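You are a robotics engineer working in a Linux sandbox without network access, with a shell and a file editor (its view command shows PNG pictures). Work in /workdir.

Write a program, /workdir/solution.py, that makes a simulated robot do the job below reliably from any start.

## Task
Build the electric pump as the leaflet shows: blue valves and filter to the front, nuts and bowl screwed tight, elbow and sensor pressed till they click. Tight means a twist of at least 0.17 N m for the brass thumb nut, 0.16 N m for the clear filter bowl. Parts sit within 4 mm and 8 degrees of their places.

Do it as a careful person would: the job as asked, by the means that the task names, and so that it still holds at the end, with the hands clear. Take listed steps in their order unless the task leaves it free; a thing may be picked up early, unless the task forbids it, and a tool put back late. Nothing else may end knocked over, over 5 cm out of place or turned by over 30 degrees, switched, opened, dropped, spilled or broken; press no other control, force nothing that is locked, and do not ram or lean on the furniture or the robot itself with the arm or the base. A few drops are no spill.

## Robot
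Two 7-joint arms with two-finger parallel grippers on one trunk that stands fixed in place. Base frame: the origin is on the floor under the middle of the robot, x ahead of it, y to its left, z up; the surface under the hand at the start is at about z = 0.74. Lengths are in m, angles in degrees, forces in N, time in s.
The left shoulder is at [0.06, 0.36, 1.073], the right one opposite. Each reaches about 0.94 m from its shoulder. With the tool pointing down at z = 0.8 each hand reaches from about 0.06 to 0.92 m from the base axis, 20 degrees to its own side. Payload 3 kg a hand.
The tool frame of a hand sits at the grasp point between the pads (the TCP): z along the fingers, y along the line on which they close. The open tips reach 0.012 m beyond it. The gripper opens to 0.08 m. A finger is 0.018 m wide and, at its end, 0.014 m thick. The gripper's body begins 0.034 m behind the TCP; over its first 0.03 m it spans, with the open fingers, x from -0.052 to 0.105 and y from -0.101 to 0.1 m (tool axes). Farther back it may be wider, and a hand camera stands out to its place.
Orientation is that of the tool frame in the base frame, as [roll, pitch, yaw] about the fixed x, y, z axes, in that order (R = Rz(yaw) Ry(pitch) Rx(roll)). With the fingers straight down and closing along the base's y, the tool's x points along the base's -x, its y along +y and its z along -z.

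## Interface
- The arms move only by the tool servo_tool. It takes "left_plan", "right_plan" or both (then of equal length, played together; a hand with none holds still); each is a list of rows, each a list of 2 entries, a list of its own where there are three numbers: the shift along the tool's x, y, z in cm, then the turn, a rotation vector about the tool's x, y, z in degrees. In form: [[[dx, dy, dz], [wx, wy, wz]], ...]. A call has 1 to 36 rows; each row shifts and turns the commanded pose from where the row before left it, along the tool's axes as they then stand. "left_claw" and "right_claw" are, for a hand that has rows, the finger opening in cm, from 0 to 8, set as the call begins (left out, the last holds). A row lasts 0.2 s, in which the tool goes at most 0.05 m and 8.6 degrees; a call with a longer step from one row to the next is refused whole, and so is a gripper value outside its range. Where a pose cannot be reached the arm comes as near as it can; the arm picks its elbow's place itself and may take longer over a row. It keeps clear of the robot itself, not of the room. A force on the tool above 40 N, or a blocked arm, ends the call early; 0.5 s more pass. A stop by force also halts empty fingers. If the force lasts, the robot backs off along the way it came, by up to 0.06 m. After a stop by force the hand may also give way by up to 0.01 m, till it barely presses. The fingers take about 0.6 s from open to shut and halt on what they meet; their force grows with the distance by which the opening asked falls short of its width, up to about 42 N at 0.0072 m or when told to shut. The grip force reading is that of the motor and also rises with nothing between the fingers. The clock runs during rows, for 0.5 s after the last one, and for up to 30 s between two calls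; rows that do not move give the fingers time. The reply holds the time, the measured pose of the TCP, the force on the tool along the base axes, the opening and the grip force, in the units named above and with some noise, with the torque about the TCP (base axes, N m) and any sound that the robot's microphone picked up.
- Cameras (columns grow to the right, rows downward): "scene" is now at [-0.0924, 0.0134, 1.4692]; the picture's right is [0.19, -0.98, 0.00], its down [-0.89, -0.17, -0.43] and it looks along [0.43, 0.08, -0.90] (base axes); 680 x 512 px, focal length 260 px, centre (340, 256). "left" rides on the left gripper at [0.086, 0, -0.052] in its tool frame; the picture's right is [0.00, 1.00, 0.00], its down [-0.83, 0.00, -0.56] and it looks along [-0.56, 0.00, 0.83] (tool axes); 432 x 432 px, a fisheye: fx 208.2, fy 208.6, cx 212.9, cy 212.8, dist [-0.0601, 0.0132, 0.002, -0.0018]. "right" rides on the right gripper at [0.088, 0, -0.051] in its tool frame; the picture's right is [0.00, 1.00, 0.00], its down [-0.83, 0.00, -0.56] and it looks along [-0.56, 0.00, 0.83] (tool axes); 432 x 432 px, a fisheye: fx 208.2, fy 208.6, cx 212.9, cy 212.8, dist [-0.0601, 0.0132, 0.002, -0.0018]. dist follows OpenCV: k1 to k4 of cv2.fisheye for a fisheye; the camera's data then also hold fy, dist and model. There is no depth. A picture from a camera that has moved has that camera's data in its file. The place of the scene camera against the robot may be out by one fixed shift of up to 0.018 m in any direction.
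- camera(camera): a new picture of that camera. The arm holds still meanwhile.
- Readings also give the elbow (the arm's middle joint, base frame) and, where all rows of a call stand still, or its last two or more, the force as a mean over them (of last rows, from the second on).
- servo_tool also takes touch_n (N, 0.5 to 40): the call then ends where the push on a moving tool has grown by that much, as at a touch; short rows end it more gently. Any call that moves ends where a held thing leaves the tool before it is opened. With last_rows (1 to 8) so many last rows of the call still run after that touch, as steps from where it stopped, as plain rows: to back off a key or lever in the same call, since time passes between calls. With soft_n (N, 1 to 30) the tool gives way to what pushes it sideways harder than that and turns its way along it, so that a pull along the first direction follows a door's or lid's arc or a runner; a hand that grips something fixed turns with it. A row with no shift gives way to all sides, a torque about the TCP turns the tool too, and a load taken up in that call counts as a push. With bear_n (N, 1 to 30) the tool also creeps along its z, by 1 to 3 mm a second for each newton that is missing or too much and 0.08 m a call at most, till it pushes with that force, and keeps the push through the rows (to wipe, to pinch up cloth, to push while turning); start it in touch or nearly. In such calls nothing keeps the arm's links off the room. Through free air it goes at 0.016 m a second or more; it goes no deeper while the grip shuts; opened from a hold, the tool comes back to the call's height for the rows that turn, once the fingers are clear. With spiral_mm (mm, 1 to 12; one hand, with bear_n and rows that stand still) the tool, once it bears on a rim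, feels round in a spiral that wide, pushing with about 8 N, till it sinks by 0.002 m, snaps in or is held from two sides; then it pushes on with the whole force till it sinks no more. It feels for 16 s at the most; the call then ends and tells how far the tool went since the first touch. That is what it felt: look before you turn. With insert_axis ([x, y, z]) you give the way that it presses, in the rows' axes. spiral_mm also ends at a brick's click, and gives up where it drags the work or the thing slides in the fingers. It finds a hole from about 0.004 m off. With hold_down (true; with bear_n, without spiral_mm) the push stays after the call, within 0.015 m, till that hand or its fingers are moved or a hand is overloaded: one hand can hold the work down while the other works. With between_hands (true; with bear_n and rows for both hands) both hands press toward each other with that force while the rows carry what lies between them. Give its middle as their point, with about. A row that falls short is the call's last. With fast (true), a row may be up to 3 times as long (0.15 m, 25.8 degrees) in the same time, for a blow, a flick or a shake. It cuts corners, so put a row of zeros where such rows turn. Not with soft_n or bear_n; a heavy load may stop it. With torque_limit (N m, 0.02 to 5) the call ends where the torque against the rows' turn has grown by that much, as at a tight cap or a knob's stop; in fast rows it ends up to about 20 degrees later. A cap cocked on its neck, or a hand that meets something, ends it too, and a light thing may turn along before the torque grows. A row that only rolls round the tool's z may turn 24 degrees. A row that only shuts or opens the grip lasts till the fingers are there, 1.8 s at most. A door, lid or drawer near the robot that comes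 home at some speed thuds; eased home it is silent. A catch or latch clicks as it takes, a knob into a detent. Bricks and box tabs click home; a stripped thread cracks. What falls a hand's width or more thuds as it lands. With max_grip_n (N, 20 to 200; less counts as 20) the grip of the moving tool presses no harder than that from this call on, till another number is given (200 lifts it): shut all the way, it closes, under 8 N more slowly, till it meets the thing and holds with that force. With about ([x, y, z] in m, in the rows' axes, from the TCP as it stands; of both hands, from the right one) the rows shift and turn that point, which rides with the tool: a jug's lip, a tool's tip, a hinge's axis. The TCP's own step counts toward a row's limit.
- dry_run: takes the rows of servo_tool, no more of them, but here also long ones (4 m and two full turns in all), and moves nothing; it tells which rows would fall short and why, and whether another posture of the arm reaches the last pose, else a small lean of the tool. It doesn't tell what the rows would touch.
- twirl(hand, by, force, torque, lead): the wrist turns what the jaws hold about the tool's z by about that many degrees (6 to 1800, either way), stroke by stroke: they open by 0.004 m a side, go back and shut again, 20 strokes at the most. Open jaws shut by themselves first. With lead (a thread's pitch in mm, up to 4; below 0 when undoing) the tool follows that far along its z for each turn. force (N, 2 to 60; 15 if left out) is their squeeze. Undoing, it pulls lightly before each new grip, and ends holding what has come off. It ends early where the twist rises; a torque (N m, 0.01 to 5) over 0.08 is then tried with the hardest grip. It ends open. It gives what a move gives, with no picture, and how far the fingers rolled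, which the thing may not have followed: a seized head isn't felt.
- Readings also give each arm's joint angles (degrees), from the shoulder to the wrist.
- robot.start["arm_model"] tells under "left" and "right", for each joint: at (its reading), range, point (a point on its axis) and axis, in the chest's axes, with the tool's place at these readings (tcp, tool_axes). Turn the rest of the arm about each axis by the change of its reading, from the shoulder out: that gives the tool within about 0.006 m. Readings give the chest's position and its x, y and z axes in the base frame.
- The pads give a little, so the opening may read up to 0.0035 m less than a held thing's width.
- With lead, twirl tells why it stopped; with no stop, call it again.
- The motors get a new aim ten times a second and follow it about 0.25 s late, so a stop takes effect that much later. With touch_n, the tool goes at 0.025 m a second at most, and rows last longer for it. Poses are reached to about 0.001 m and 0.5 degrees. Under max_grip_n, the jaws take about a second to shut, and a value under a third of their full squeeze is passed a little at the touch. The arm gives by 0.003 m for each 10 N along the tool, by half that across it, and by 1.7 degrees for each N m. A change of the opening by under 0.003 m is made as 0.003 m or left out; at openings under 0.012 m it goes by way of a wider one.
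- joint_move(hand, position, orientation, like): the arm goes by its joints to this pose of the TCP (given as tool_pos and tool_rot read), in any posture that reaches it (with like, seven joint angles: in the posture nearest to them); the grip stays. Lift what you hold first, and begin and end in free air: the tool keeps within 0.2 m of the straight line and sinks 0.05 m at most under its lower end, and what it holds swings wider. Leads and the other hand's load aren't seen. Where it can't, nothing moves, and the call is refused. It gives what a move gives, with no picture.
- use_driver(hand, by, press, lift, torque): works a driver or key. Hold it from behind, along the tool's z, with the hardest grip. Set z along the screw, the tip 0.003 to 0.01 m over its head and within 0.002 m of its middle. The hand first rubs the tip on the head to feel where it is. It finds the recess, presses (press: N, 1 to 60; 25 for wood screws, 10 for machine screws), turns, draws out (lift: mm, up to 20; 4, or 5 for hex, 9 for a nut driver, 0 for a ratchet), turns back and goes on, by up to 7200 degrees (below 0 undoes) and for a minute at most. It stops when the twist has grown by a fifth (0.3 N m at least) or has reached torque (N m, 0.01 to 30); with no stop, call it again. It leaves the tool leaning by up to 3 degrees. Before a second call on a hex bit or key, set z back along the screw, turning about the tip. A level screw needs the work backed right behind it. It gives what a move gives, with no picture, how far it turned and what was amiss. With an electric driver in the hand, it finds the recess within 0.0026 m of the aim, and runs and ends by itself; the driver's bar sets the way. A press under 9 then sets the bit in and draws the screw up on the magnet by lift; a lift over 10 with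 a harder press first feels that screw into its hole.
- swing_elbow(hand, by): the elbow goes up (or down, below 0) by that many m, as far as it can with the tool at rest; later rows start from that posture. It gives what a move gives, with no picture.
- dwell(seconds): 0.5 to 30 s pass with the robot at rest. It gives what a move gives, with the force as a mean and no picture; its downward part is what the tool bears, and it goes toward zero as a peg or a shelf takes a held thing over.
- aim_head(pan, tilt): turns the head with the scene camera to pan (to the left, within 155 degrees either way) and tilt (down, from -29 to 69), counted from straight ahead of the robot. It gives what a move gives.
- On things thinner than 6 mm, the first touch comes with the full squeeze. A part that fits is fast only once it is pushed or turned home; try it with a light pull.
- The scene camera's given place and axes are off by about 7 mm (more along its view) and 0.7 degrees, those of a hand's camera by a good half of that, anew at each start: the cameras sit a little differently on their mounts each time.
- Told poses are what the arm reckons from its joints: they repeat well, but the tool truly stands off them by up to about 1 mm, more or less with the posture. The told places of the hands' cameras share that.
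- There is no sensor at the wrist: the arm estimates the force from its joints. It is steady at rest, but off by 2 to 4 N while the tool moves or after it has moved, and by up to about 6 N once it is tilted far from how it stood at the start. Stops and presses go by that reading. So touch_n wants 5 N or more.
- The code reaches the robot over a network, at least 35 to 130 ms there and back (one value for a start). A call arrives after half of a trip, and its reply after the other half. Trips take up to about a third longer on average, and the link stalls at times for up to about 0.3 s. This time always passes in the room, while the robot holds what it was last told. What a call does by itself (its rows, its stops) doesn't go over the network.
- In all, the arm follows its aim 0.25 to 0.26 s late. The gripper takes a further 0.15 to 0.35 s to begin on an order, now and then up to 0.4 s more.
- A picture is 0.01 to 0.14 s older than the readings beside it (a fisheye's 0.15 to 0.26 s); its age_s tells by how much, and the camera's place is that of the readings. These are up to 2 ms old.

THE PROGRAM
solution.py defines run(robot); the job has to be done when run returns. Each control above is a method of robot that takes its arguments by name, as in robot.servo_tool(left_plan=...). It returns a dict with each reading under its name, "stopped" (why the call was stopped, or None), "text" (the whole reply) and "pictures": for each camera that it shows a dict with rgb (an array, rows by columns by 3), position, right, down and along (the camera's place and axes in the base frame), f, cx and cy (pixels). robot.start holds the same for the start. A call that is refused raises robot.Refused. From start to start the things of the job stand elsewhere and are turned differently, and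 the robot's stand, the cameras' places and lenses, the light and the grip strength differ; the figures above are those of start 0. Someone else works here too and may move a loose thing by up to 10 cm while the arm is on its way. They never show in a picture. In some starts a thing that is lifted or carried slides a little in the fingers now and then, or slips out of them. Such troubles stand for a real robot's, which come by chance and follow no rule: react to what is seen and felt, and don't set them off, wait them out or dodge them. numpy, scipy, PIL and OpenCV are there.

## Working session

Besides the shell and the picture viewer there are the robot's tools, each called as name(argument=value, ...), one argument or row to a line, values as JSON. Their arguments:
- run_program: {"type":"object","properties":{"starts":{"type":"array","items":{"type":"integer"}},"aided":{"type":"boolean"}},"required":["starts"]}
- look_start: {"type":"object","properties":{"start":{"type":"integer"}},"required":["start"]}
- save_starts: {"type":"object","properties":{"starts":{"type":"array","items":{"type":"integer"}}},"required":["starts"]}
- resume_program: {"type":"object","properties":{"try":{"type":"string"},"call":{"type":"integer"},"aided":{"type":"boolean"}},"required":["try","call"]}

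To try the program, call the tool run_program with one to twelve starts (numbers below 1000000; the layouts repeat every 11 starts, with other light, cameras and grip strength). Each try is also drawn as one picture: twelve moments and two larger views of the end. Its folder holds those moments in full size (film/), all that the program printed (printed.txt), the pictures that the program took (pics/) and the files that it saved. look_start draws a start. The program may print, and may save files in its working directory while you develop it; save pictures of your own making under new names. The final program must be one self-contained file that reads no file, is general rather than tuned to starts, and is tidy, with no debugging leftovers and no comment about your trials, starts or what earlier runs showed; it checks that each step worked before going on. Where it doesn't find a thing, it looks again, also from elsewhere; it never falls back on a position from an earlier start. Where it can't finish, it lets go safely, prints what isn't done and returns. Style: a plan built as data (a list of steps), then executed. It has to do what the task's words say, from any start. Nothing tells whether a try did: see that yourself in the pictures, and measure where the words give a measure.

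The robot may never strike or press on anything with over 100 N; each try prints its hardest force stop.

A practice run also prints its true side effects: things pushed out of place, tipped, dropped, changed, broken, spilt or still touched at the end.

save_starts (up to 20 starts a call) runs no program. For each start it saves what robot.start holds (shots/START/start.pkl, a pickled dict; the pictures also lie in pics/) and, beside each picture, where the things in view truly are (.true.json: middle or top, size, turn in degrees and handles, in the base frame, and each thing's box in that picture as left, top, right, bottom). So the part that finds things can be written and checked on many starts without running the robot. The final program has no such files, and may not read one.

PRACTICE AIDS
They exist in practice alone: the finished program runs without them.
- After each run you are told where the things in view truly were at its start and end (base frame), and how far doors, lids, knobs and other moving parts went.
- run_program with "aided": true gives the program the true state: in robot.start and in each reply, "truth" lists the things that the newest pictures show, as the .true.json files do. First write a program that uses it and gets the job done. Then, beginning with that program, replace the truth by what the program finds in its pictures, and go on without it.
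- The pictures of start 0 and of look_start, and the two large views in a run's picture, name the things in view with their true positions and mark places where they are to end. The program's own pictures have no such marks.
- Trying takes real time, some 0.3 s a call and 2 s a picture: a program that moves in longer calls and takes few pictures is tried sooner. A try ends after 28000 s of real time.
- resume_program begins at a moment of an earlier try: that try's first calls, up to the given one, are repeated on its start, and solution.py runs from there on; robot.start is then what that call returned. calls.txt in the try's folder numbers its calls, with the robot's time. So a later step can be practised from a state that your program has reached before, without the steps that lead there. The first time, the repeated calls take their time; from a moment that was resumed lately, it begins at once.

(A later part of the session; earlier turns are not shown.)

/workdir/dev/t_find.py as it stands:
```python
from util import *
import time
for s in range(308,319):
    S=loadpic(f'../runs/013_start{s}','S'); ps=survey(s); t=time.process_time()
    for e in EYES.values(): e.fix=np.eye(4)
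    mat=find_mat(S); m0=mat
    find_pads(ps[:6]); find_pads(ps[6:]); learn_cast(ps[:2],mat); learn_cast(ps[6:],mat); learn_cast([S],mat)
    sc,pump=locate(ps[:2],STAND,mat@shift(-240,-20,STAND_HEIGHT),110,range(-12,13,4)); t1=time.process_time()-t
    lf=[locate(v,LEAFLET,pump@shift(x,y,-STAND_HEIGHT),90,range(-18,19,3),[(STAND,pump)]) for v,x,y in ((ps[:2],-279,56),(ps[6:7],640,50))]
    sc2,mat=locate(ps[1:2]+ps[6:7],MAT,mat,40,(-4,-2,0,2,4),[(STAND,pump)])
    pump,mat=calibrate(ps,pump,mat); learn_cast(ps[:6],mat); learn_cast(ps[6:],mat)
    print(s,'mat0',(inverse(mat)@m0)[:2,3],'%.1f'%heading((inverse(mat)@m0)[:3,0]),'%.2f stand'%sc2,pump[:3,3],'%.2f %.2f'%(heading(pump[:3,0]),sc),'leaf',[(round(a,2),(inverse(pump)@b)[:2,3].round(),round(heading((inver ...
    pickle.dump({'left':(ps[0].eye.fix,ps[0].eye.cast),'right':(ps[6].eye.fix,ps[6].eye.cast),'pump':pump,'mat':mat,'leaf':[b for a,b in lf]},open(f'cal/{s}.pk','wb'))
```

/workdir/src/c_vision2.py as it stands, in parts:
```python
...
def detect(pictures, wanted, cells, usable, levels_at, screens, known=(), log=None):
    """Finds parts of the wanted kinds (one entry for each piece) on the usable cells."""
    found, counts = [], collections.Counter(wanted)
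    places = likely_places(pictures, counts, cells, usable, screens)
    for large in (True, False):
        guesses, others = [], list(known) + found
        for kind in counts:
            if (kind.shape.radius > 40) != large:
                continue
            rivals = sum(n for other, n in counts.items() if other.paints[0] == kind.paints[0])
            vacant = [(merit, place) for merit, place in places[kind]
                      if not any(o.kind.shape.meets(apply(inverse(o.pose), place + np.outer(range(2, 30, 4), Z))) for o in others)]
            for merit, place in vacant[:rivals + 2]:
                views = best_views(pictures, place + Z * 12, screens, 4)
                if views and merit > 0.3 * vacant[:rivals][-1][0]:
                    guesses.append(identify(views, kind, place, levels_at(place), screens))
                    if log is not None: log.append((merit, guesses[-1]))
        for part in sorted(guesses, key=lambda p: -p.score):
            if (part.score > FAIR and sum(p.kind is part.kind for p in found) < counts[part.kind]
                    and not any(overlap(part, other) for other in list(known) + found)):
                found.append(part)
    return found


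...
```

View /workdir/pics/g.png

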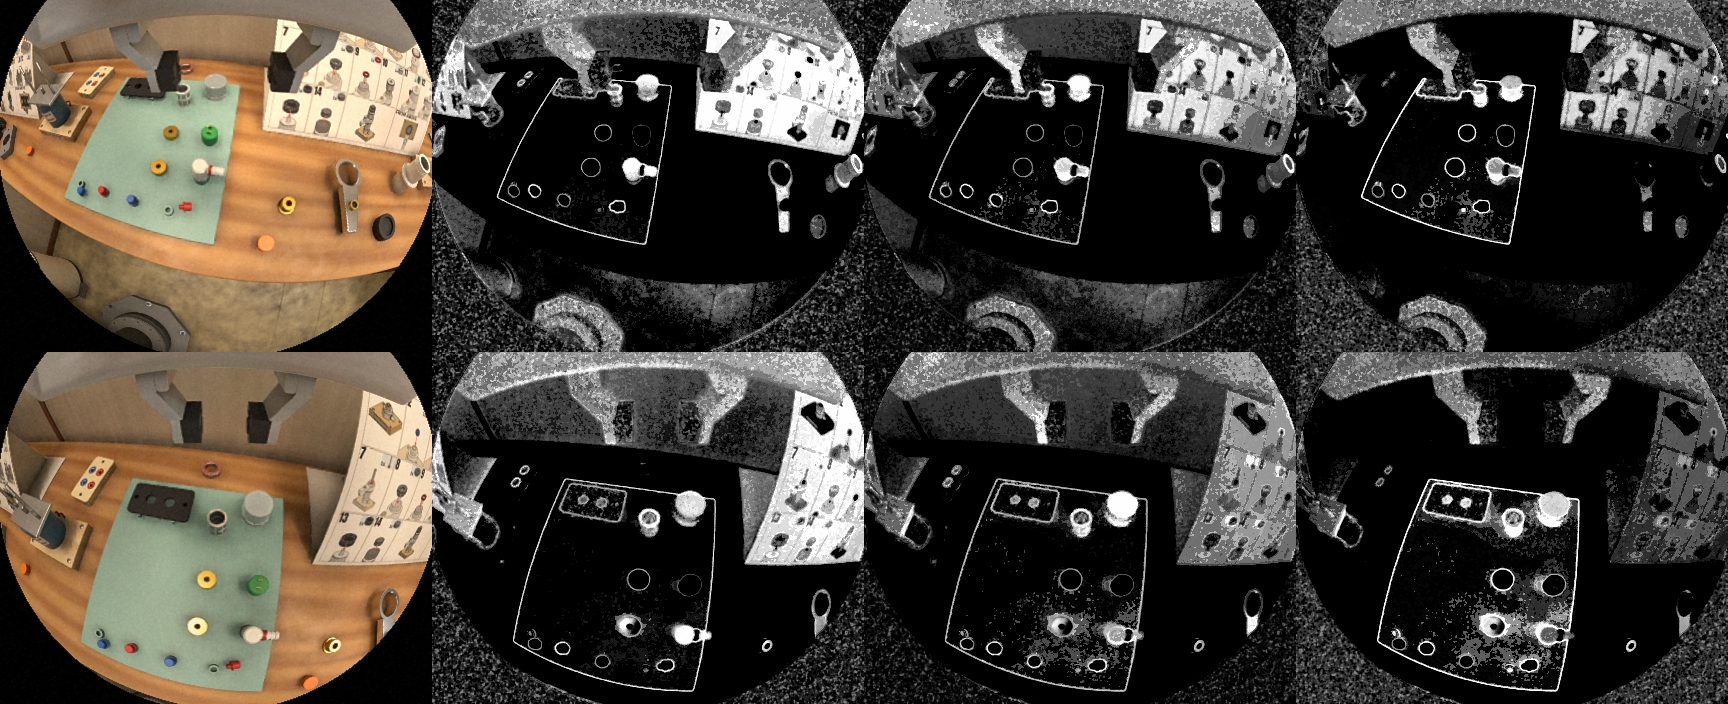

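```bash
cd /workdir; sed -i 's/place + Z \* 12, screens, 4/place + Z * 17, screens, 4/' src/c_vision2.py; python3 build.py --lib
sh dev/show.sh runs/011_start7/printed.txt | sed -n '/== nu0/,/== fil/p;/== bow/,$p' | cut -c1-330 | grep -v "^ \[(" | head -44; echo; sh dev/show.sh runs/011_start4/printed.txt | grep -A9 "== va" | cut -c1-170 | grep -B6 -A3 "left the tool" ; sh dev/show.sh runs/011_start10/printed.txt | grep -B4 -A1 "left the tool" | cut -c1-170; grep -h "== hea" runs/011*/printed.txt
```

```text
== nu0 left cost 2.2 lean 0 0 grip [ 0. 0. 17.2] drop 0.0 cpu 1.6
 down [0.12 0.08 0.5 ] w 40.9 g 0.0 F [ 0.4 -2.9 1.7] 
 shut w 24.1 g 35.1 F [ 0.2 -3.2 1.9] 
 lifted w 24.1 g 34.7 F [ 0.3 -0.5 -0.6] 
 over [ 1.3 0.3 12.2] w 24.1 g 34.9 F [ 0.2 -1.6 2.1] 
 touch [0.4 0.3 0. ] w 24.1 g 35.1 F [-0.2 -1.3 0.2] TOUCH's line, as far along as the tool got
 placed [0.4 0.3 0. ] w 24.1 g 35.1 F [-0.2 -1.3 0.2] TOUCH's line, as far along as the tool got
 twirl [ 0.2 0.2 -2.8] w 37.8 g 0.1 F [-0.1 -1. 1. ] 
 ['fingers rolled: 830.0', 'strokes: 6'] [0.03, -0.01, -0.23] -180.4
 twirl [-0.4 0.4 -4.9] w 37.4 g 0.0 F [-0.8 -1.2 0.4] 
 ['fingers rolled: 900.0', 'strokes: 6'] [0.16, -0.12, -0.18] -180.9
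 twirl [-0.2 0.5 -7.2] w 37.2 g 0.0 F [-0.1 -1.1 2.6] the twist at the wrist rose to the torque asked for
 ['fingers rolled: 837.0', 'strokes: 7', 'stopped: the twist at the wrist rose to the torque asked for'] [0.16, 0.01, -0.02] -65.3
 truth brass thumb nut [-42. -0.1 70. ] 140.0 0 [63. 78.]
== nu1 left cost 2.2 lean 0 0 grip [ 0. 0. 17.2] drop 0.0 cpu 0.7
 down [0.5 0.23 0.6 ] w 41.2 g 0.1 F [ 0.4 -2.2 2.6] 
 shut w 24.1 g 34.6 F [ 0.7 -2.2 2.8] 
 lifted w 24.1 g 35.3 F [ 0.9 -0.8 -2.2] 
 over [-1.1 0.3 11.6] w 24.1 g 34.8 F [ 0.4 -0.7 1.6] 
 placed [ 0.1 -0.3 -8.9] w 24.1 g 35.0 F [-4.5 -1.1 2.5] 
 twirl [ 0.2 0.1 -11.1] w 38.4 g 0.1 F [-0.5 0.2 0.2] 
 ['fingers rolled: 1030.0', 'strokes: 7'] [-0.02, 0.05, 0.12] -190.6
 twirl [ -0.5 0.8 -12. ] w 38.2 g 0.0 F [ 1.6 -1.6 0.4] 
 ['fingers rolled: 900.0', 'strokes: 6'] [0.22, 0.17, 0.04] -191.3
 twirl [ -0.2 0.5 -11.5] w 38.6 g 0.0 F [-0.7 -0.9 0.4] the twist at the wrist rose to the torque asked for
 ['fingers rolled: 260.0', 'strokes: 5', 'stopped: the twist at the wrist rose to the torque asked for'] [0.19, 0.14, -0.04] -42.8
 truth brass thumb nut [42. -0.1 70. ] -118.0 0 [63. 78.]
== fil left cost 1.9 lean 0 0 grip [ 0. 0. 34.46] drop 0.0 cpu 3.7
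== bow left cost 1.6 lean 0 0 grip [ 0. 0. 28.65] drop 0.0 cpu 1.8
 down [0.2 0. 0. ] w 58.5 g 0.1 F [ 0. -1.5 2.2] 
 shut w 42.4 g 34.8 F [ 0.1 -1.6 2.2] 
 lifted w 42.4 g 35.4 F [ 0.3 -2.2 0.3] 
 over [ 1.6 -0.4 34.85] w 42.4 g 34.9 F [ 0.5 0. -0.1] 
 touch [ 0.6 -0.8 6.55] w 42.4 g 35.0 F [ 0.2 -1.2 1.7] TOUCH's line, as far along as the tool got
 spiral [0.5 0.2 5.75] w 42.4 g 35.1 F [ 0. -0.8 1.8] it sank and bears again, or is held from two sides
 ['the left tool went since the first touch: [0.0, 0.0008, -0.0006]', 'it sank and bears again, or is held from two sides']
 placed [0.5 0.2 5.75] w 42.4 g 34.5 F [ 0. -1.2 1.6] TOUCH's line, as far along as the tool got
 twirl [0.3 1.6 1.15] w 64.4 g 0.0 F [-0.1 -0.2 -1. ] the twist at the wrist rose to the torque asked for
 ['fingers rolled: 689.0', 'strokes: 7', 'stopped: the twist at the wrist rose to the torque asked for'] [0.04, 0.04, -0.16] -1.1
 truth clear filter bowl [ -1. -47.1 85. ] -112.0 0 [ 67. 103.]
elb NO PLAN
sen NO PLAN

 placed [-2. 1.4 -0.08] w 10.5 g 34.2 F [0.1 1. 4. ] 
 truth blue inlet valve [-17.8 -13.1 45. ] -89.0 0 [37. 54.]
== va1 left cost 3.8 lean 0 0 grip [ 0. 0. 21.58] drop 0.0 cpu 0.8
 down [ 0.75 0.18 -0.68] w 28.6 g 0.0 F [0.9 0.6 0.6] 
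 shut w 10.5 g 34.5 F [1. 0.6 0.8] 
 lifted w 10.5 g 33.6 F [ 0.8 0.2 -1.3] 
TRAVEL STOP the held thing left the tool
 over [-29.7 -43.8 50.73] w 0.0 g 26.4 F [-0.3 -0.5 -0.7] the held thing left the tool
 placed [ 0.1 -0.6 -2.08] w 0.0 g 26.8 F [ 0.1 -0.3 1.9] 
 truth blue inlet valve [-17.8 -13.1 45. ] -89.0 0 [37. 54.]
== va2 left cost 3.4 lean 0 0 grip [ 0. 0. 21.58] drop 0.0 cpu 2.4
 truth red outlet valve [-17. 13. 45.] -20.0 0 [37. 54.]
== va3 left cost 5.5 lean 0 0 grip [ 0. 0. 21.58] drop 0.0 cpu 2.3
 down [ 0.6 -0.05 0.22] w 28.6 g 0.1 F [-1.5 -0.4 0.8] 
 shut w 10.9 g 32.1 F [-0.8 -0.2 1.4] 
 lifted w 0.0 g 24.6 F [-0.6 0.1 -0.7] the held thing left the tool
 over [ 0.6 0.4 15.32] w 0.0 g 24.6 F [ 0.5 -0.2 -1.2] 
== hea left cost 4.0 lean 20 20 grip [34.97  0.   21.06] drop 0.0 cpu 2.1
== hea left cost 1.8 lean 0 0 grip [36.    0.   18.46] drop 0.0 cpu 2.4
== hea left cost 2.9 lean 10 10 grip [36.52  0.   18.41] drop 0.0 cpu 2.3
```

```bash
cd /workdir; wc -l src/*.py dev/*.py; cat src/a_geometry.py src/b_models.py
```

```text
   244 src/a_geometry.py
   155 src/b_models.py
   262 src/c_vision.py
   173 src/c_vision2.py
    96 src/d_room.py
   123 src/e_arm.py
   118 src/f_grasp.py
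    41 dev/base.py
    55 dev/cam.py
     5 dev/ed.py
    30 dev/exp1.py
    33 dev/exp2.py
    83 dev/exp3.py
    14 dev/exp4.py
    96 dev/exp5.py
    11 dev/exp_common.py
   128 dev/geo.py
     7 dev/look6.py
    16 dev/m_base.py
    31 dev/m_big.py
    22 dev/m_fing.py
    41 dev/m_parts.py
    32 dev/mock.py
    14 dev/ortho.py
  1171 dev/sol.py
    16 dev/t_cal.py
    23 dev/t_cal2.py
    16 dev/t_cal3.py
    31 dev/t_col.py
    17 dev/t_col2.py
    32 dev/t_col3.py
    31 dev/t_det.py
    13 dev/t_find.py
    13 dev/t_l.py
     7 dev/t_p.py
    22 dev/t_pad.py
     9 dev/t_r.py
    45 dev/util.py
     8 dev/v1.py
  3284 total
"""Builds the electric pump of the leaflet.

Lengths are in mm and angles in degrees; a pose is a 4 x 4 matrix in the base frame unless
its name says otherwise.  Every part is described by a few solids.  The same description is
used to find the part in pictures, to choose a grasp and to keep the hands clear of it.
"""
import collections
import functools
import itertools
from dataclasses import dataclass, field

import cv2
import numpy as np
from scipy.spatial.transform import Rotation


# ---------------------------------------------------------------- poses

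X, Y, Z = np.eye(3)
DOWN = np.diag([-1.0, 1.0, -1.0, 1.0])


class Trouble(Exception):
    """Something did not go as it should."""


def unit(v):
    return v / np.maximum(np.linalg.norm(v, axis=-1, keepdims=True), 1e-9)


def shift(*v):
    m = np.eye(4)
    m[:3, 3] = np.ravel(v)
    return m


def turn(axis, angle=1.0):
    m = np.eye(4)
    m[:3, :3] = cv2.Rodrigues(np.radians(np.asarray(axis, float) * angle))[0]
    return m


def inverse(m):
    return np.linalg.inv(m)


def apply(m, points):
    return np.asarray(points) @ m[:3, :3].T + m[:3, 3]


def rotvec(m):
    return Rotation.from_matrix(m[:3, :3]).as_rotvec(degrees=True)


def angle_between(a, b):
    return np.degrees(np.arctan2(np.linalg.norm(np.cross(a, b), axis=-1), (a * b).sum(-1)))


def heading(v):
    return np.degrees(np.arctan2(v[1], v[0]))


def rotation_of(m):
    out = m.copy()
    out[:3, 3] = 0
    return out


def swing(a, b):
    """The shortest rotation that takes direction a to direction b."""
    axis = np.cross(a, b)
    return turn(unit(axis) if np.linalg.norm(axis) > 1e-6 else X, angle_between(a, b))


def nudge(pose, x, pivot):
    """The pose shifted by x[:3] and turned by x[3:] about the pivot."""
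    return shift(pivot + x[:3]) @ turn(x[3:]) @ shift(-pivot) @ pose


def distance(a, b):
    return float(np.linalg.norm(a[:3, 3] - b[:3, 3]))


# ---------------------------------------------------------------- shapes

def spaced(length, step):
    n = max(1, round(length / step))
    return (np.arange(n) + 0.5) / n


def passing(points, rays, centre, radius):
    """The numbers of the rays that come within the radius of the centre."""
    way = centre - points
    along = np.maximum(np.einsum("ij,ij->i", way, rays), 0)
    return np.flatnonzero(np.einsum("ij,ij->i", way, way) - along ** 2 < radius ** 2)


class Solid:
    """A convex prism along the z of its frame.

    It keeps its planes, samples of its edges (point, direction, the two faces' normals,
    crease) and samples of its skin (point, normal).  Without height it is a painted patch
    or the mouth of a hole on the face of another solid.
    """

    def __init__(self, outline, z0, z1, paint, frame=None, step=2.0, lines="bts"):
        self.paint, self.patch, self.step = paint, z0 == z1, step
        frame = np.eye(4) if frame is None else frame
        low, high = (np.c_[outline, np.full(len(outline), z)] for z in (z0, z1))
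        sides = np.roll(low, -1, 0) - low
        normals = unit(np.cross(sides, Z))
        planes = np.c_[np.vstack([normals, Z, -Z]), np.r_[(normals * low).sum(1), z1, -z0]]
        edges, skin = [np.zeros((0, 13))], [np.zeros((0, 6))]

        def add(target, points, *rest):
            target.append(np.c_[points, np.tile(np.hstack(rest), (len(points), 1))])

        levels = np.outer(spaced(z1 - z0, step), Z * (z1 - z0))
        for i, (side, normal) in enumerate(zip(sides, normals)):
            along = np.outer(spaced(np.linalg.norm(side), step), side)
            if "t" in lines:
                add(edges, high[i] + along, unit(side), Z if self.patch else normal, Z, 1)
            if self.patch:
                continue
            if "b" in lines:
                add(edges, low[i] + along, unit(side), normal, -Z, 1)
            if "s" in lines:
                add(edges, low[i] + levels, Z, normals[i - 1], normal, normal @ normals[i - 1] < 0.8)
            add(skin, (low[i] + along[:, None] + levels).reshape(-1, 3), normal)
        span = np.ptp(outline, axis=0)
        grid = np.stack(np.meshgrid(*(spaced(s, step) * s for s in span)), -1).reshape(-1, 2) + outline.min(0)
        grid = grid[(grid @ planes[:-2, :2].T < planes[:-2, 3]).all(1)]
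        if not self.patch:
            add(skin, np.c_[grid, np.full(len(grid), z1)], Z)
            add(skin, np.c_[grid, np.full(len(grid), z0)], -Z)
        r = frame[:3, :3].T
        edges, skin = np.vstack(edges), np.vstack(skin)
        self.edges = np.c_[apply(frame, edges[:, :3]), edges[:, 3:6] @ r, edges[:, 6:9] @ r,
                           edges[:, 9:12] @ r, edges[:, 12]]
        self.skin = np.c_[apply(frame, skin[:, :3]), skin[:, 3:] @ r]
        self.corners = apply(frame, np.vstack([low, high]))
        self.normals = planes[:, :3] @ r
        self.offsets = planes[:, 3] + self.normals @ frame[:3, 3]
        self.centre = (self.corners.min(0) + self.corners.max(0)) / 2
        self.radius = np.linalg.norm(self.corners - self.centre, axis=1).max()

    def gap(self, points):
        """How far the points lie outside the solid; below zero inside."""
        return (points @ self.normals.T - self.offsets).max(-1)

    def crosses(self, points, rays):
        """Which of the rays that leave the points pass through the solid."""
        near = passing(points, rays, self.centre, self.radius)
        hit = np.zeros(len(points), bool)
        if len(near):
            rate = rays[near] @ self.normals.T + 1e-9
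            t = (self.offsets - 0.05 - points[near] @ self.normals.T) / rate
            hit[near] = np.where(rate > 0, t, 1e9).min(1) - np.where(rate < 0, t, 0).max(1, initial=0) > 0.4
        return hit


def cylinder(radius, z0, z1, paint, at=(0, 0), **more):
    n = int(np.clip(radius * 2.5, 16, 40))
    a = spaced(n, 1) * 2 * np.pi
    return Solid(np.c_[np.cos(a), np.sin(a)] * radius + at, z0, z1, paint, **more)


def block(length, width, z0, z1, paint, at=(0, 0), corner=0, **more):
    outline = []
    for k, signs in enumerate([(1, 1), (-1, 1), (-1, -1), (1, -1)]):
        for a in np.radians(90 * k + (np.linspace(0, 90, 5) if corner else np.zeros(1))):
            outline.append(signs * (np.array([length, width]) / 2 - corner) + corner * np.array([np.cos(a), np.sin(a)]))
    return Solid(np.array(outline) + at, z0, z1, paint, **more)


def disc(radius, z, paint=None, at=(0, 0), under=False):
    """A round patch facing up, or down if under; without paint, a hole."""
    frame = shift(*at, z) @ turn(X, 180 * under)
    return cylinder(radius, 0, 0, paint, frame=frame)


def bore(radius, z0, z1, at=(0, 0)):
    return [disc(radius, z0, at=at, under=True), disc(radius, z1, at=at)]


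class Shape:
    """Solids and patches that move as one."""

    def __init__(self, *pieces):
        self.pieces = pieces
        self.solids = [s for s in pieces if not s.patch]
        self.edges = np.vstack([s.edges for s in pieces])
        skin = np.vstack([s.skin for s in self.solids])
        paint = np.concatenate([np.full(len(s.skin), s.paint, object) for s in self.solids])
        outside = np.all([s.gap(skin[:, :3] + 0.2 * skin[:, 3:]) > 0 for s in self.solids], axis=0)
        for s in pieces:
            if s.patch:
                paint[s.gap(skin[:, :3]) < 0.05] = s.paint
        self.corners = np.vstack([s.corners for s in self.solids])
        self.low, self.high = self.corners.min(0), self.corners.max(0)
        random = np.random.default_rng(0)
        areas = np.concatenate([np.full(len(s.skin), s.step ** 2) for s in self.solids])
        order = np.argsort(random.exponential(1 / areas))
        painted = order[(outside & np.array([p in PAINTS for p in paint]))[order]][:400]
        self.skin = skin[painted]
        self.paint = np.array([PAINTS.index(p) for p in paint[painted]], int)
        self.few_edges = random.permutation(self.edges)[:400]
        self.centre = (self.low + self.high) / 2
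        self.radius = np.linalg.norm(self.corners - self.centre, axis=1).max()

    def hides(self, points, eye):
        rays = unit(eye - points)
        hit = np.zeros(len(points), bool)
        near = passing(points, rays, self.centre, self.radius)
        for solid in self.solids if len(near) else ():
            hit[near] |= solid.crosses(points[near], rays[near])
        return hit

    def edges_seen(self, eye, few=False):
        e = self.few_edges if few else self.edges
        ray = eye - e[:, :3]
        first, second = (e[:, 6:9] * ray).sum(1) > 0, (e[:, 9:12] * ray).sum(1) > 0
        e = e[(first ^ second) | (first & second & (e[:, 12] > 0))]
        return e[~self.hides(e[:, :3], eye)]

    def skin_seen(self, eye):
        """Points seen on the skin, their paints and how squarely they face the eye."""
        facing = (unit(eye - self.skin[:, :3]) * self.skin[:, 3:]).sum(1)
        keep = np.flatnonzero(facing > 0.15)
        keep = keep[~self.hides(self.skin[keep, :3], eye)]
        return self.skin[keep, :3], self.paint[keep], facing[keep]

    def halo(self, eye, width):
        """Points that are seen just outside the outline."""
        e = self.few_edges
        ray = unit(eye - e[:, :3])
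        rim = np.flatnonzero(((e[:, 6:9] * ray).sum(1) > 0) ^ ((e[:, 9:12] * ray).sum(1) > 0))
        across = unit(np.cross(e[rim, 3:6], ray[rim]))
        points = e[rim, :3] + width * across * np.sign((across * (e[rim, 6:9] + e[rim, 9:12])).sum(1, keepdims=True))
        return points[~self.hides(points - 2 * self.radius * ray[rim], eye)]

    def meets(self, points):
        points = points[((points > self.low) & (points < self.high)).all(1)]
        return len(points) > 0 and any(s.gap(points).min() < 0 for s in self.solids)


# ---------------------------------------------------------------- the kit

# How the materials look: mean, spread and correlation of lightness, redness and blueness (log scale).
COLOURS = [
    ("wood", (4.38, 0.36, -0.47), (0.241, 0.036, 0.057), (-0.2, 0.2, -0.6)),
    ("wood", (4.73, 0.33, -0.41), (0.166, 0.034, 0.046), (0.0, 0.0, -0.3)),
    ("mat", (4.79, -0.16, -0.12), (0.223, 0.022, 0.018), (0.0, -0.1, 0.1)),
    ("brass", (4.36, 0.25, -0.81), (0.306, 0.115, 0.229), (-0.3, 0.4, -0.8)),
    ("brass", (5.00, 0.16, -0.64), (0.231, 0.107, 0.209), (-0.3, 0.2, -0.9)),
    ("orange", (4.42, 0.61, -0.76), (0.286, 0.084, 0.181), (-0.3, 0.4, -0.8)),
    ("orange", (4.86, 0.54, -0.52), (0.180, 0.060, 0.090), (-0.3, 0.5, -0.5)),
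    ("steel", (4.64, 0.09, -0.10), (0.267, 0.033, 0.039), (-0.2, 0.4, -0.5)),
    ("grey", (4.28, 0.12, -0.12), (0.377, 0.076, 0.081), (-0.5, 0.5, -0.9)),
    ("grey", (4.54, 0.04, -0.05), (0.226, 0.022, 0.024), (0.0, 0.1, -0.1)),
    ("black", (3.59, 0.07, -0.07), (0.235, 0.033, 0.029), (-0.1, 0.1, 0.2)),
    ("black", (3.61, 0.02, -0.14), (0.429, 0.132, 0.075), (-0.5, 0.2, -0.7)),
    ("cream", (4.96, 0.13, -0.29), (0.242, 0.025, 0.031), (-0.1, 0.3, -0.2)),
    ("cream", (4.60, 0.18, -0.31), (0.393, 0.074, 0.097), (-0.5, 0.6, -0.7)),
    ("white", (5.00, 0.04, -0.10), (0.315, 0.054, 0.029), (0.4, 0.3, -0.1)),
    ("clear", (4.91, -0.02, -0.06), (0.191, 0.044, 0.040), (0.0, 0.1, -0.7)),
    ("clear", (4.70, -0.05, -0.08), (0.258, 0.037, 0.029), (0.4, 0.5, 0.4)),
    ("blue", (4.28, -0.32, 0.40), (0.342, 0.101, 0.072), (0.7, -0.3, -0.7)),
    ("blue", (4.36, -0.24, 0.18), (0.331, 0.063, 0.105), (0.5, -0.3, -0.7)),
    ("red", (4.24, 0.86, -0.14), (0.335, 0.133, 0.047), (-0.4, 0.5, -0.1)),
    ("red", (4.34, 0.42, -0.13), (0.350, 0.215, 0.031), (-0.3, 0.4, -0.3)),
    ("green", (4.23, -0.59, -0.53), (0.297, 0.146, 0.118), (0.5, 0.2, 0.7)),
    ("board", (4.59, 0.19, -0.31), (0.307, 0.044, 0.059), (-0.4, 0.3, -0.8)),
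    ("motor", (3.96, -0.19, 0.12), (0.283, 0.095, 0.081), (-0.1, 0.4, -0.8)),
    ("gauze", (4.49, -0.07, -0.12), (0.258, 0.043, 0.032), (0.4, 0.3, 0.3)),
    ("chrome", (4.67, 0.25, -0.12), (0.275, 0.112, 0.049), (-0.3, 0.5, -0.6)),
    ("chrome", (4.24, 0.33, -0.33), (0.286, 0.052, 0.119), (-0.3, 0.6, -0.6)),
    ("seal", (4.69, 0.31, -0.11), (0.274, 0.089, 0.050), (-0.6, 0.6, -0.7)),
    ("paper", (4.92, 0.09, -0.13), (0.301, 0.031, 0.040), (-0.3, 0.4, -0.5)),
]
PAINTS = list(dict.fromkeys(row[0] for row in COLOURS))
BACKGROUND = {"wood": 0.4, "mat": 0.25, "paper": 0.06}

STUDS = [(-42, 0), (42, 0)]
SIDEWAYS = turn(Y, 90)


@dataclass(frozen=True)
class Hold:
    """Where the pads may close on a part: a stretch of its z, seen along the closing line."""
    width: float
    z: tuple
    at: tuple = (0, 0)
    closing: tuple = None
    length: float = 0
    cost: float = 0


@dataclass(frozen=True, eq=False)
class Kind:
    """A kind of part.  Its z points up as it sits in the pump, with the foot at zero."""
    name: str
    shape: Shape
    paints: tuple
    holds: tuple
    rests: tuple
    turns: int = 0
    two_faced: bool = False


def slab(height, paint):
    return [block(104, 56, 0, height, paint, corner=6, step=3)] + [d for at in STUDS for d in bore(3.3, 0, height, at)]


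def tilts(*angles):
    return tuple((a, 0) for a in angles)


def valve(paint):
    shape = Shape(cylinder(3.4, 0, 6.4, paint, step=1.2), cylinder(7.6, 6.4, 8.4, paint, step=1.2),
                  cylinder(6.2, 8.4, 16.6, paint, step=1.2))
    return Kind(paint + " valve", shape, (paint,), (Hold(12.4, (8.4, 16.6)),), tilts(0, 101, 180, 57))


HUB = Kind("hub", Shape(cylinder(13.2, 0, 2.8, "brass"), cylinder(10.4, 2.8, 16.5, "brass"), *bore(4.4, 0, 16.5)),
           ("brass",), (Hold(20.8, (3, 16.5)),), tilts(0, 180, 101))
BEARING = Kind("bearing", Shape(cylinder(17.5, 0, 10.8, "chrome", step=1.5),
                                *[disc(r, z, paint, under=z == 0) for z in (0, 10.8)
                                  for r, paint in ((15.4, "seal"), (13.3, "chrome"), (11, None))]),
               ("seal", "chrome"), (Hold(35, (0, 10.8)),), tilts(0, 90), two_faced=True)
HOUSING = Kind("housing", Shape(*slab(19.7, "grey"), *bore(19.7, 0, 19.7)),
               ("grey",), (Hold(56, (0, 19.7), closing=(90,), length=90),), tilts(0, 90), 2, True)
DIAPHRAGM = Kind("diaphragm", Shape(*slab(4.8, "black"), *bore(8.4, 0, 4.8, (-16, 0)), *bore(8.4, 0, 4.8, (16, 0))),
                 ("black",), (Hold(56, (0, 4.8), closing=(90,), length=90),), tilts(0), 2, True)
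PISTON = Kind("piston", Shape(cylinder(7.6, 0, 5, "orange"), cylinder(11.9, 5, 14.6, "orange")),
              ("orange",), (Hold(24, (5, 14.6)),), tilts(0, 180, 90, 49))
PLATE = Kind("valve plate", Shape(*slab(17.8, "cream"),
                                  *[disc(r, 17.8, paint, (x, y)) for x in (-16, 16)
                                    for y, ring in ((-12, "blue"), (12, "red")) for r, paint in ((9, ring), (3.5, None))],
                                  *[disc(13, 0, at=(x, 0), under=True) for x in (-16, 16)]),
             ("cream", "blue", "red"), (Hold(56, (0, 17.8), closing=(90,), length=90),), tilts(0, 180, 90, -90), 1)
BLUE_VALVE, RED_VALVE = valve("blue"), valve("red")
BARB = shift(0, -48, 10) @ inverse(SIDEWAYS)
HEAD = Kind("pump head", Shape(*slab(19.8, "black"), cylinder(11, 19.8, 26.8, "black"), disc(6.3, 26.8),
                               cylinder(14, 0, 27.4, "black", (0, 41)), disc(13.9, 27.4, "red", (0, 41)),
                               disc(9.3, 27.4, None, (0, 41)),
                               cylinder(21.3, 0, 23, "black", (0, -48)), cylinder(17.2, 23, 31.3, "black", (0, -48)),
                               disc(13.3, 31.3, at=(0, -48)),
                               cylinder(7, 21.5, 26, "blue", frame=BARB), cylinder(5, 26, 41.5, "black", frame=BARB)),
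            ("black",), (Hold(56, (0, 19.8), (36, 0), (90,), 20), Hold(22, (20, 26.8), cost=4)), tilts(0, 177), 1)
NUT = Kind("thumb nut", Shape(cylinder(7.3, 0, 5, "brass"), cylinder(12.5, 5, 14.6, "brass"), *bore(3.2, 0, 14.6)),
           ("brass",), (Hold(25, (5, 14.6)),), tilts(0, 180, 90, 44))
FILTER = Kind("filter", Shape(cylinder(12.8, 0, 35.8, "gauze"),
                              *[disc(r, z, paint, under=z == 0) for z in (0, 35.8)
                                for r, paint in ((12.75, "white"), (10.4, None))]),
              ("white", "gauze"), (Hold(25, (16, 35.8)), Hold(25, (8, 28), cost=1)), tilts(0, 90), two_faced=True)
BOWL = Kind("bowl", Shape(cylinder(21.3, 0, 8, "gauze"), cylinder(21.5, 8, 35.3, "clear", lines="ts"), disc(18, 0, under=True)),
            ("clear",), (Hold(43, (16, 35.3)), Hold(43, (9, 27), cost=1)), tilts(0, 180, 90))
SPOUT = shift(0, 0, 30.5) @ SIDEWAYS
ELBOW = Kind("elbow", Shape(cylinder(7.5, 0, 14, "white"), cylinder(11.1, 14, 38.8, "white"),
                            cylinder(7, 12, 16, "red", frame=SPOUT), cylinder(5.5, 16, 32, "white", frame=SPOUT)),
             ("white",), (Hold(22.2, (14, 38.8), closing=(90, 75, 105)), Hold(43, (26, 35), (10.5, 0), (0,), cost=2),
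                          Hold(22.2, (14, 23), closing=(0,), cost=3)), ((0, 0), (180, 0), (90, 10), (-90, 10)), 1)
SENSOR = Kind("sensor", Shape(cylinder(5.7, 0, 8, "brass"), cylinder(12.9, 8, 27.5, "green"),
                              *[block(5, 0.8, 27.5, 34, "brass", (0, y), step=0.6, lines="ts") for y in (-5, 5)]),
              ("green",), (Hold(26, (8, 27.5), closing=tuple(range(0, 180, 30))),),
              ((0, 0), (90, 0), (90, 45), (90, 90), (90, 135), (150, 0)), 2)


# ---------------------------------------------------------------- the work place

# The motor stand.  Its frame is the pump's: origin on the motor plate, x to the right, y to the back.
STAND = Shape(block(103, 55.5, -4, 0, "steel", step=3), cylinder(3.8, 0, 14, "steel", lines="s"),
              *[cylinder(2.8, 0, 79.5, "steel", at, lines="s") for at in STUDS],
              cylinder(30, -80, -4, "motor", step=4, lines="bs"), block(140, 84, -100, -80, "board", step=4),
              *[disc(4, -80, "steel", (x, y)) for x in (-60, 60) for y in (-32, 32)])
STAND_HEIGHT = 101
TABLE_HEIGHT = 740
MAT_SIZE = (270, 310)
MAT_HEIGHT = 8
CUPS = [(7, 8, (x, -120)) for x in (-100, -45, 10, 65)] + [(11.5, 15, (100, -60)), (9, 8, (100, 5))]
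MAT = Shape(block(*MAT_SIZE, 0, MAT_HEIGHT, "mat", step=8, lines="t"),
            *[cylinder(r, MAT_HEIGHT, MAT_HEIGHT + h, None, at, lines="") for r, h, at in CUPS],
            *[block(4, 60, MAT_HEIGHT, MAT_HEIGHT + 8, None, (x, 110), lines="") for x in (-90, -30)])
LEAFLET = Shape(block(428, 303, -2, 0, "paper", (0, 151.5), frame=turn(X, 60), step=8, lines="t"))
LEAFLET_ROOM = Shape(*[block(440, 204 - 5 * k, 0, 8.7 * (k + 1), None, (0, 98 + 2.5 * k), step=200) for k in range(32)])


def finger_pads(opening):
    return Shape(*[block(16.6, 8.15, -7, 8.3, "black", (0, side * (opening / 2 + 4)), step=1.2) for side in (1, -1)])


@functools.cache
def hand_screen(opening):
    """What a hand hides from its own camera."""
    parts = [block(length, outer - inner, z0, z1, None, (0, side * (opening + inner + outer) / 2), step=50)
             for length, inner, outer, z0, z1 in ((18, 0, 15, -8, 9.5), (22, 3, 26, -36, -8)) for side in (1, -1)]
    return Shape(*parts, block(40, 210, -120, -33, None, step=50))
```

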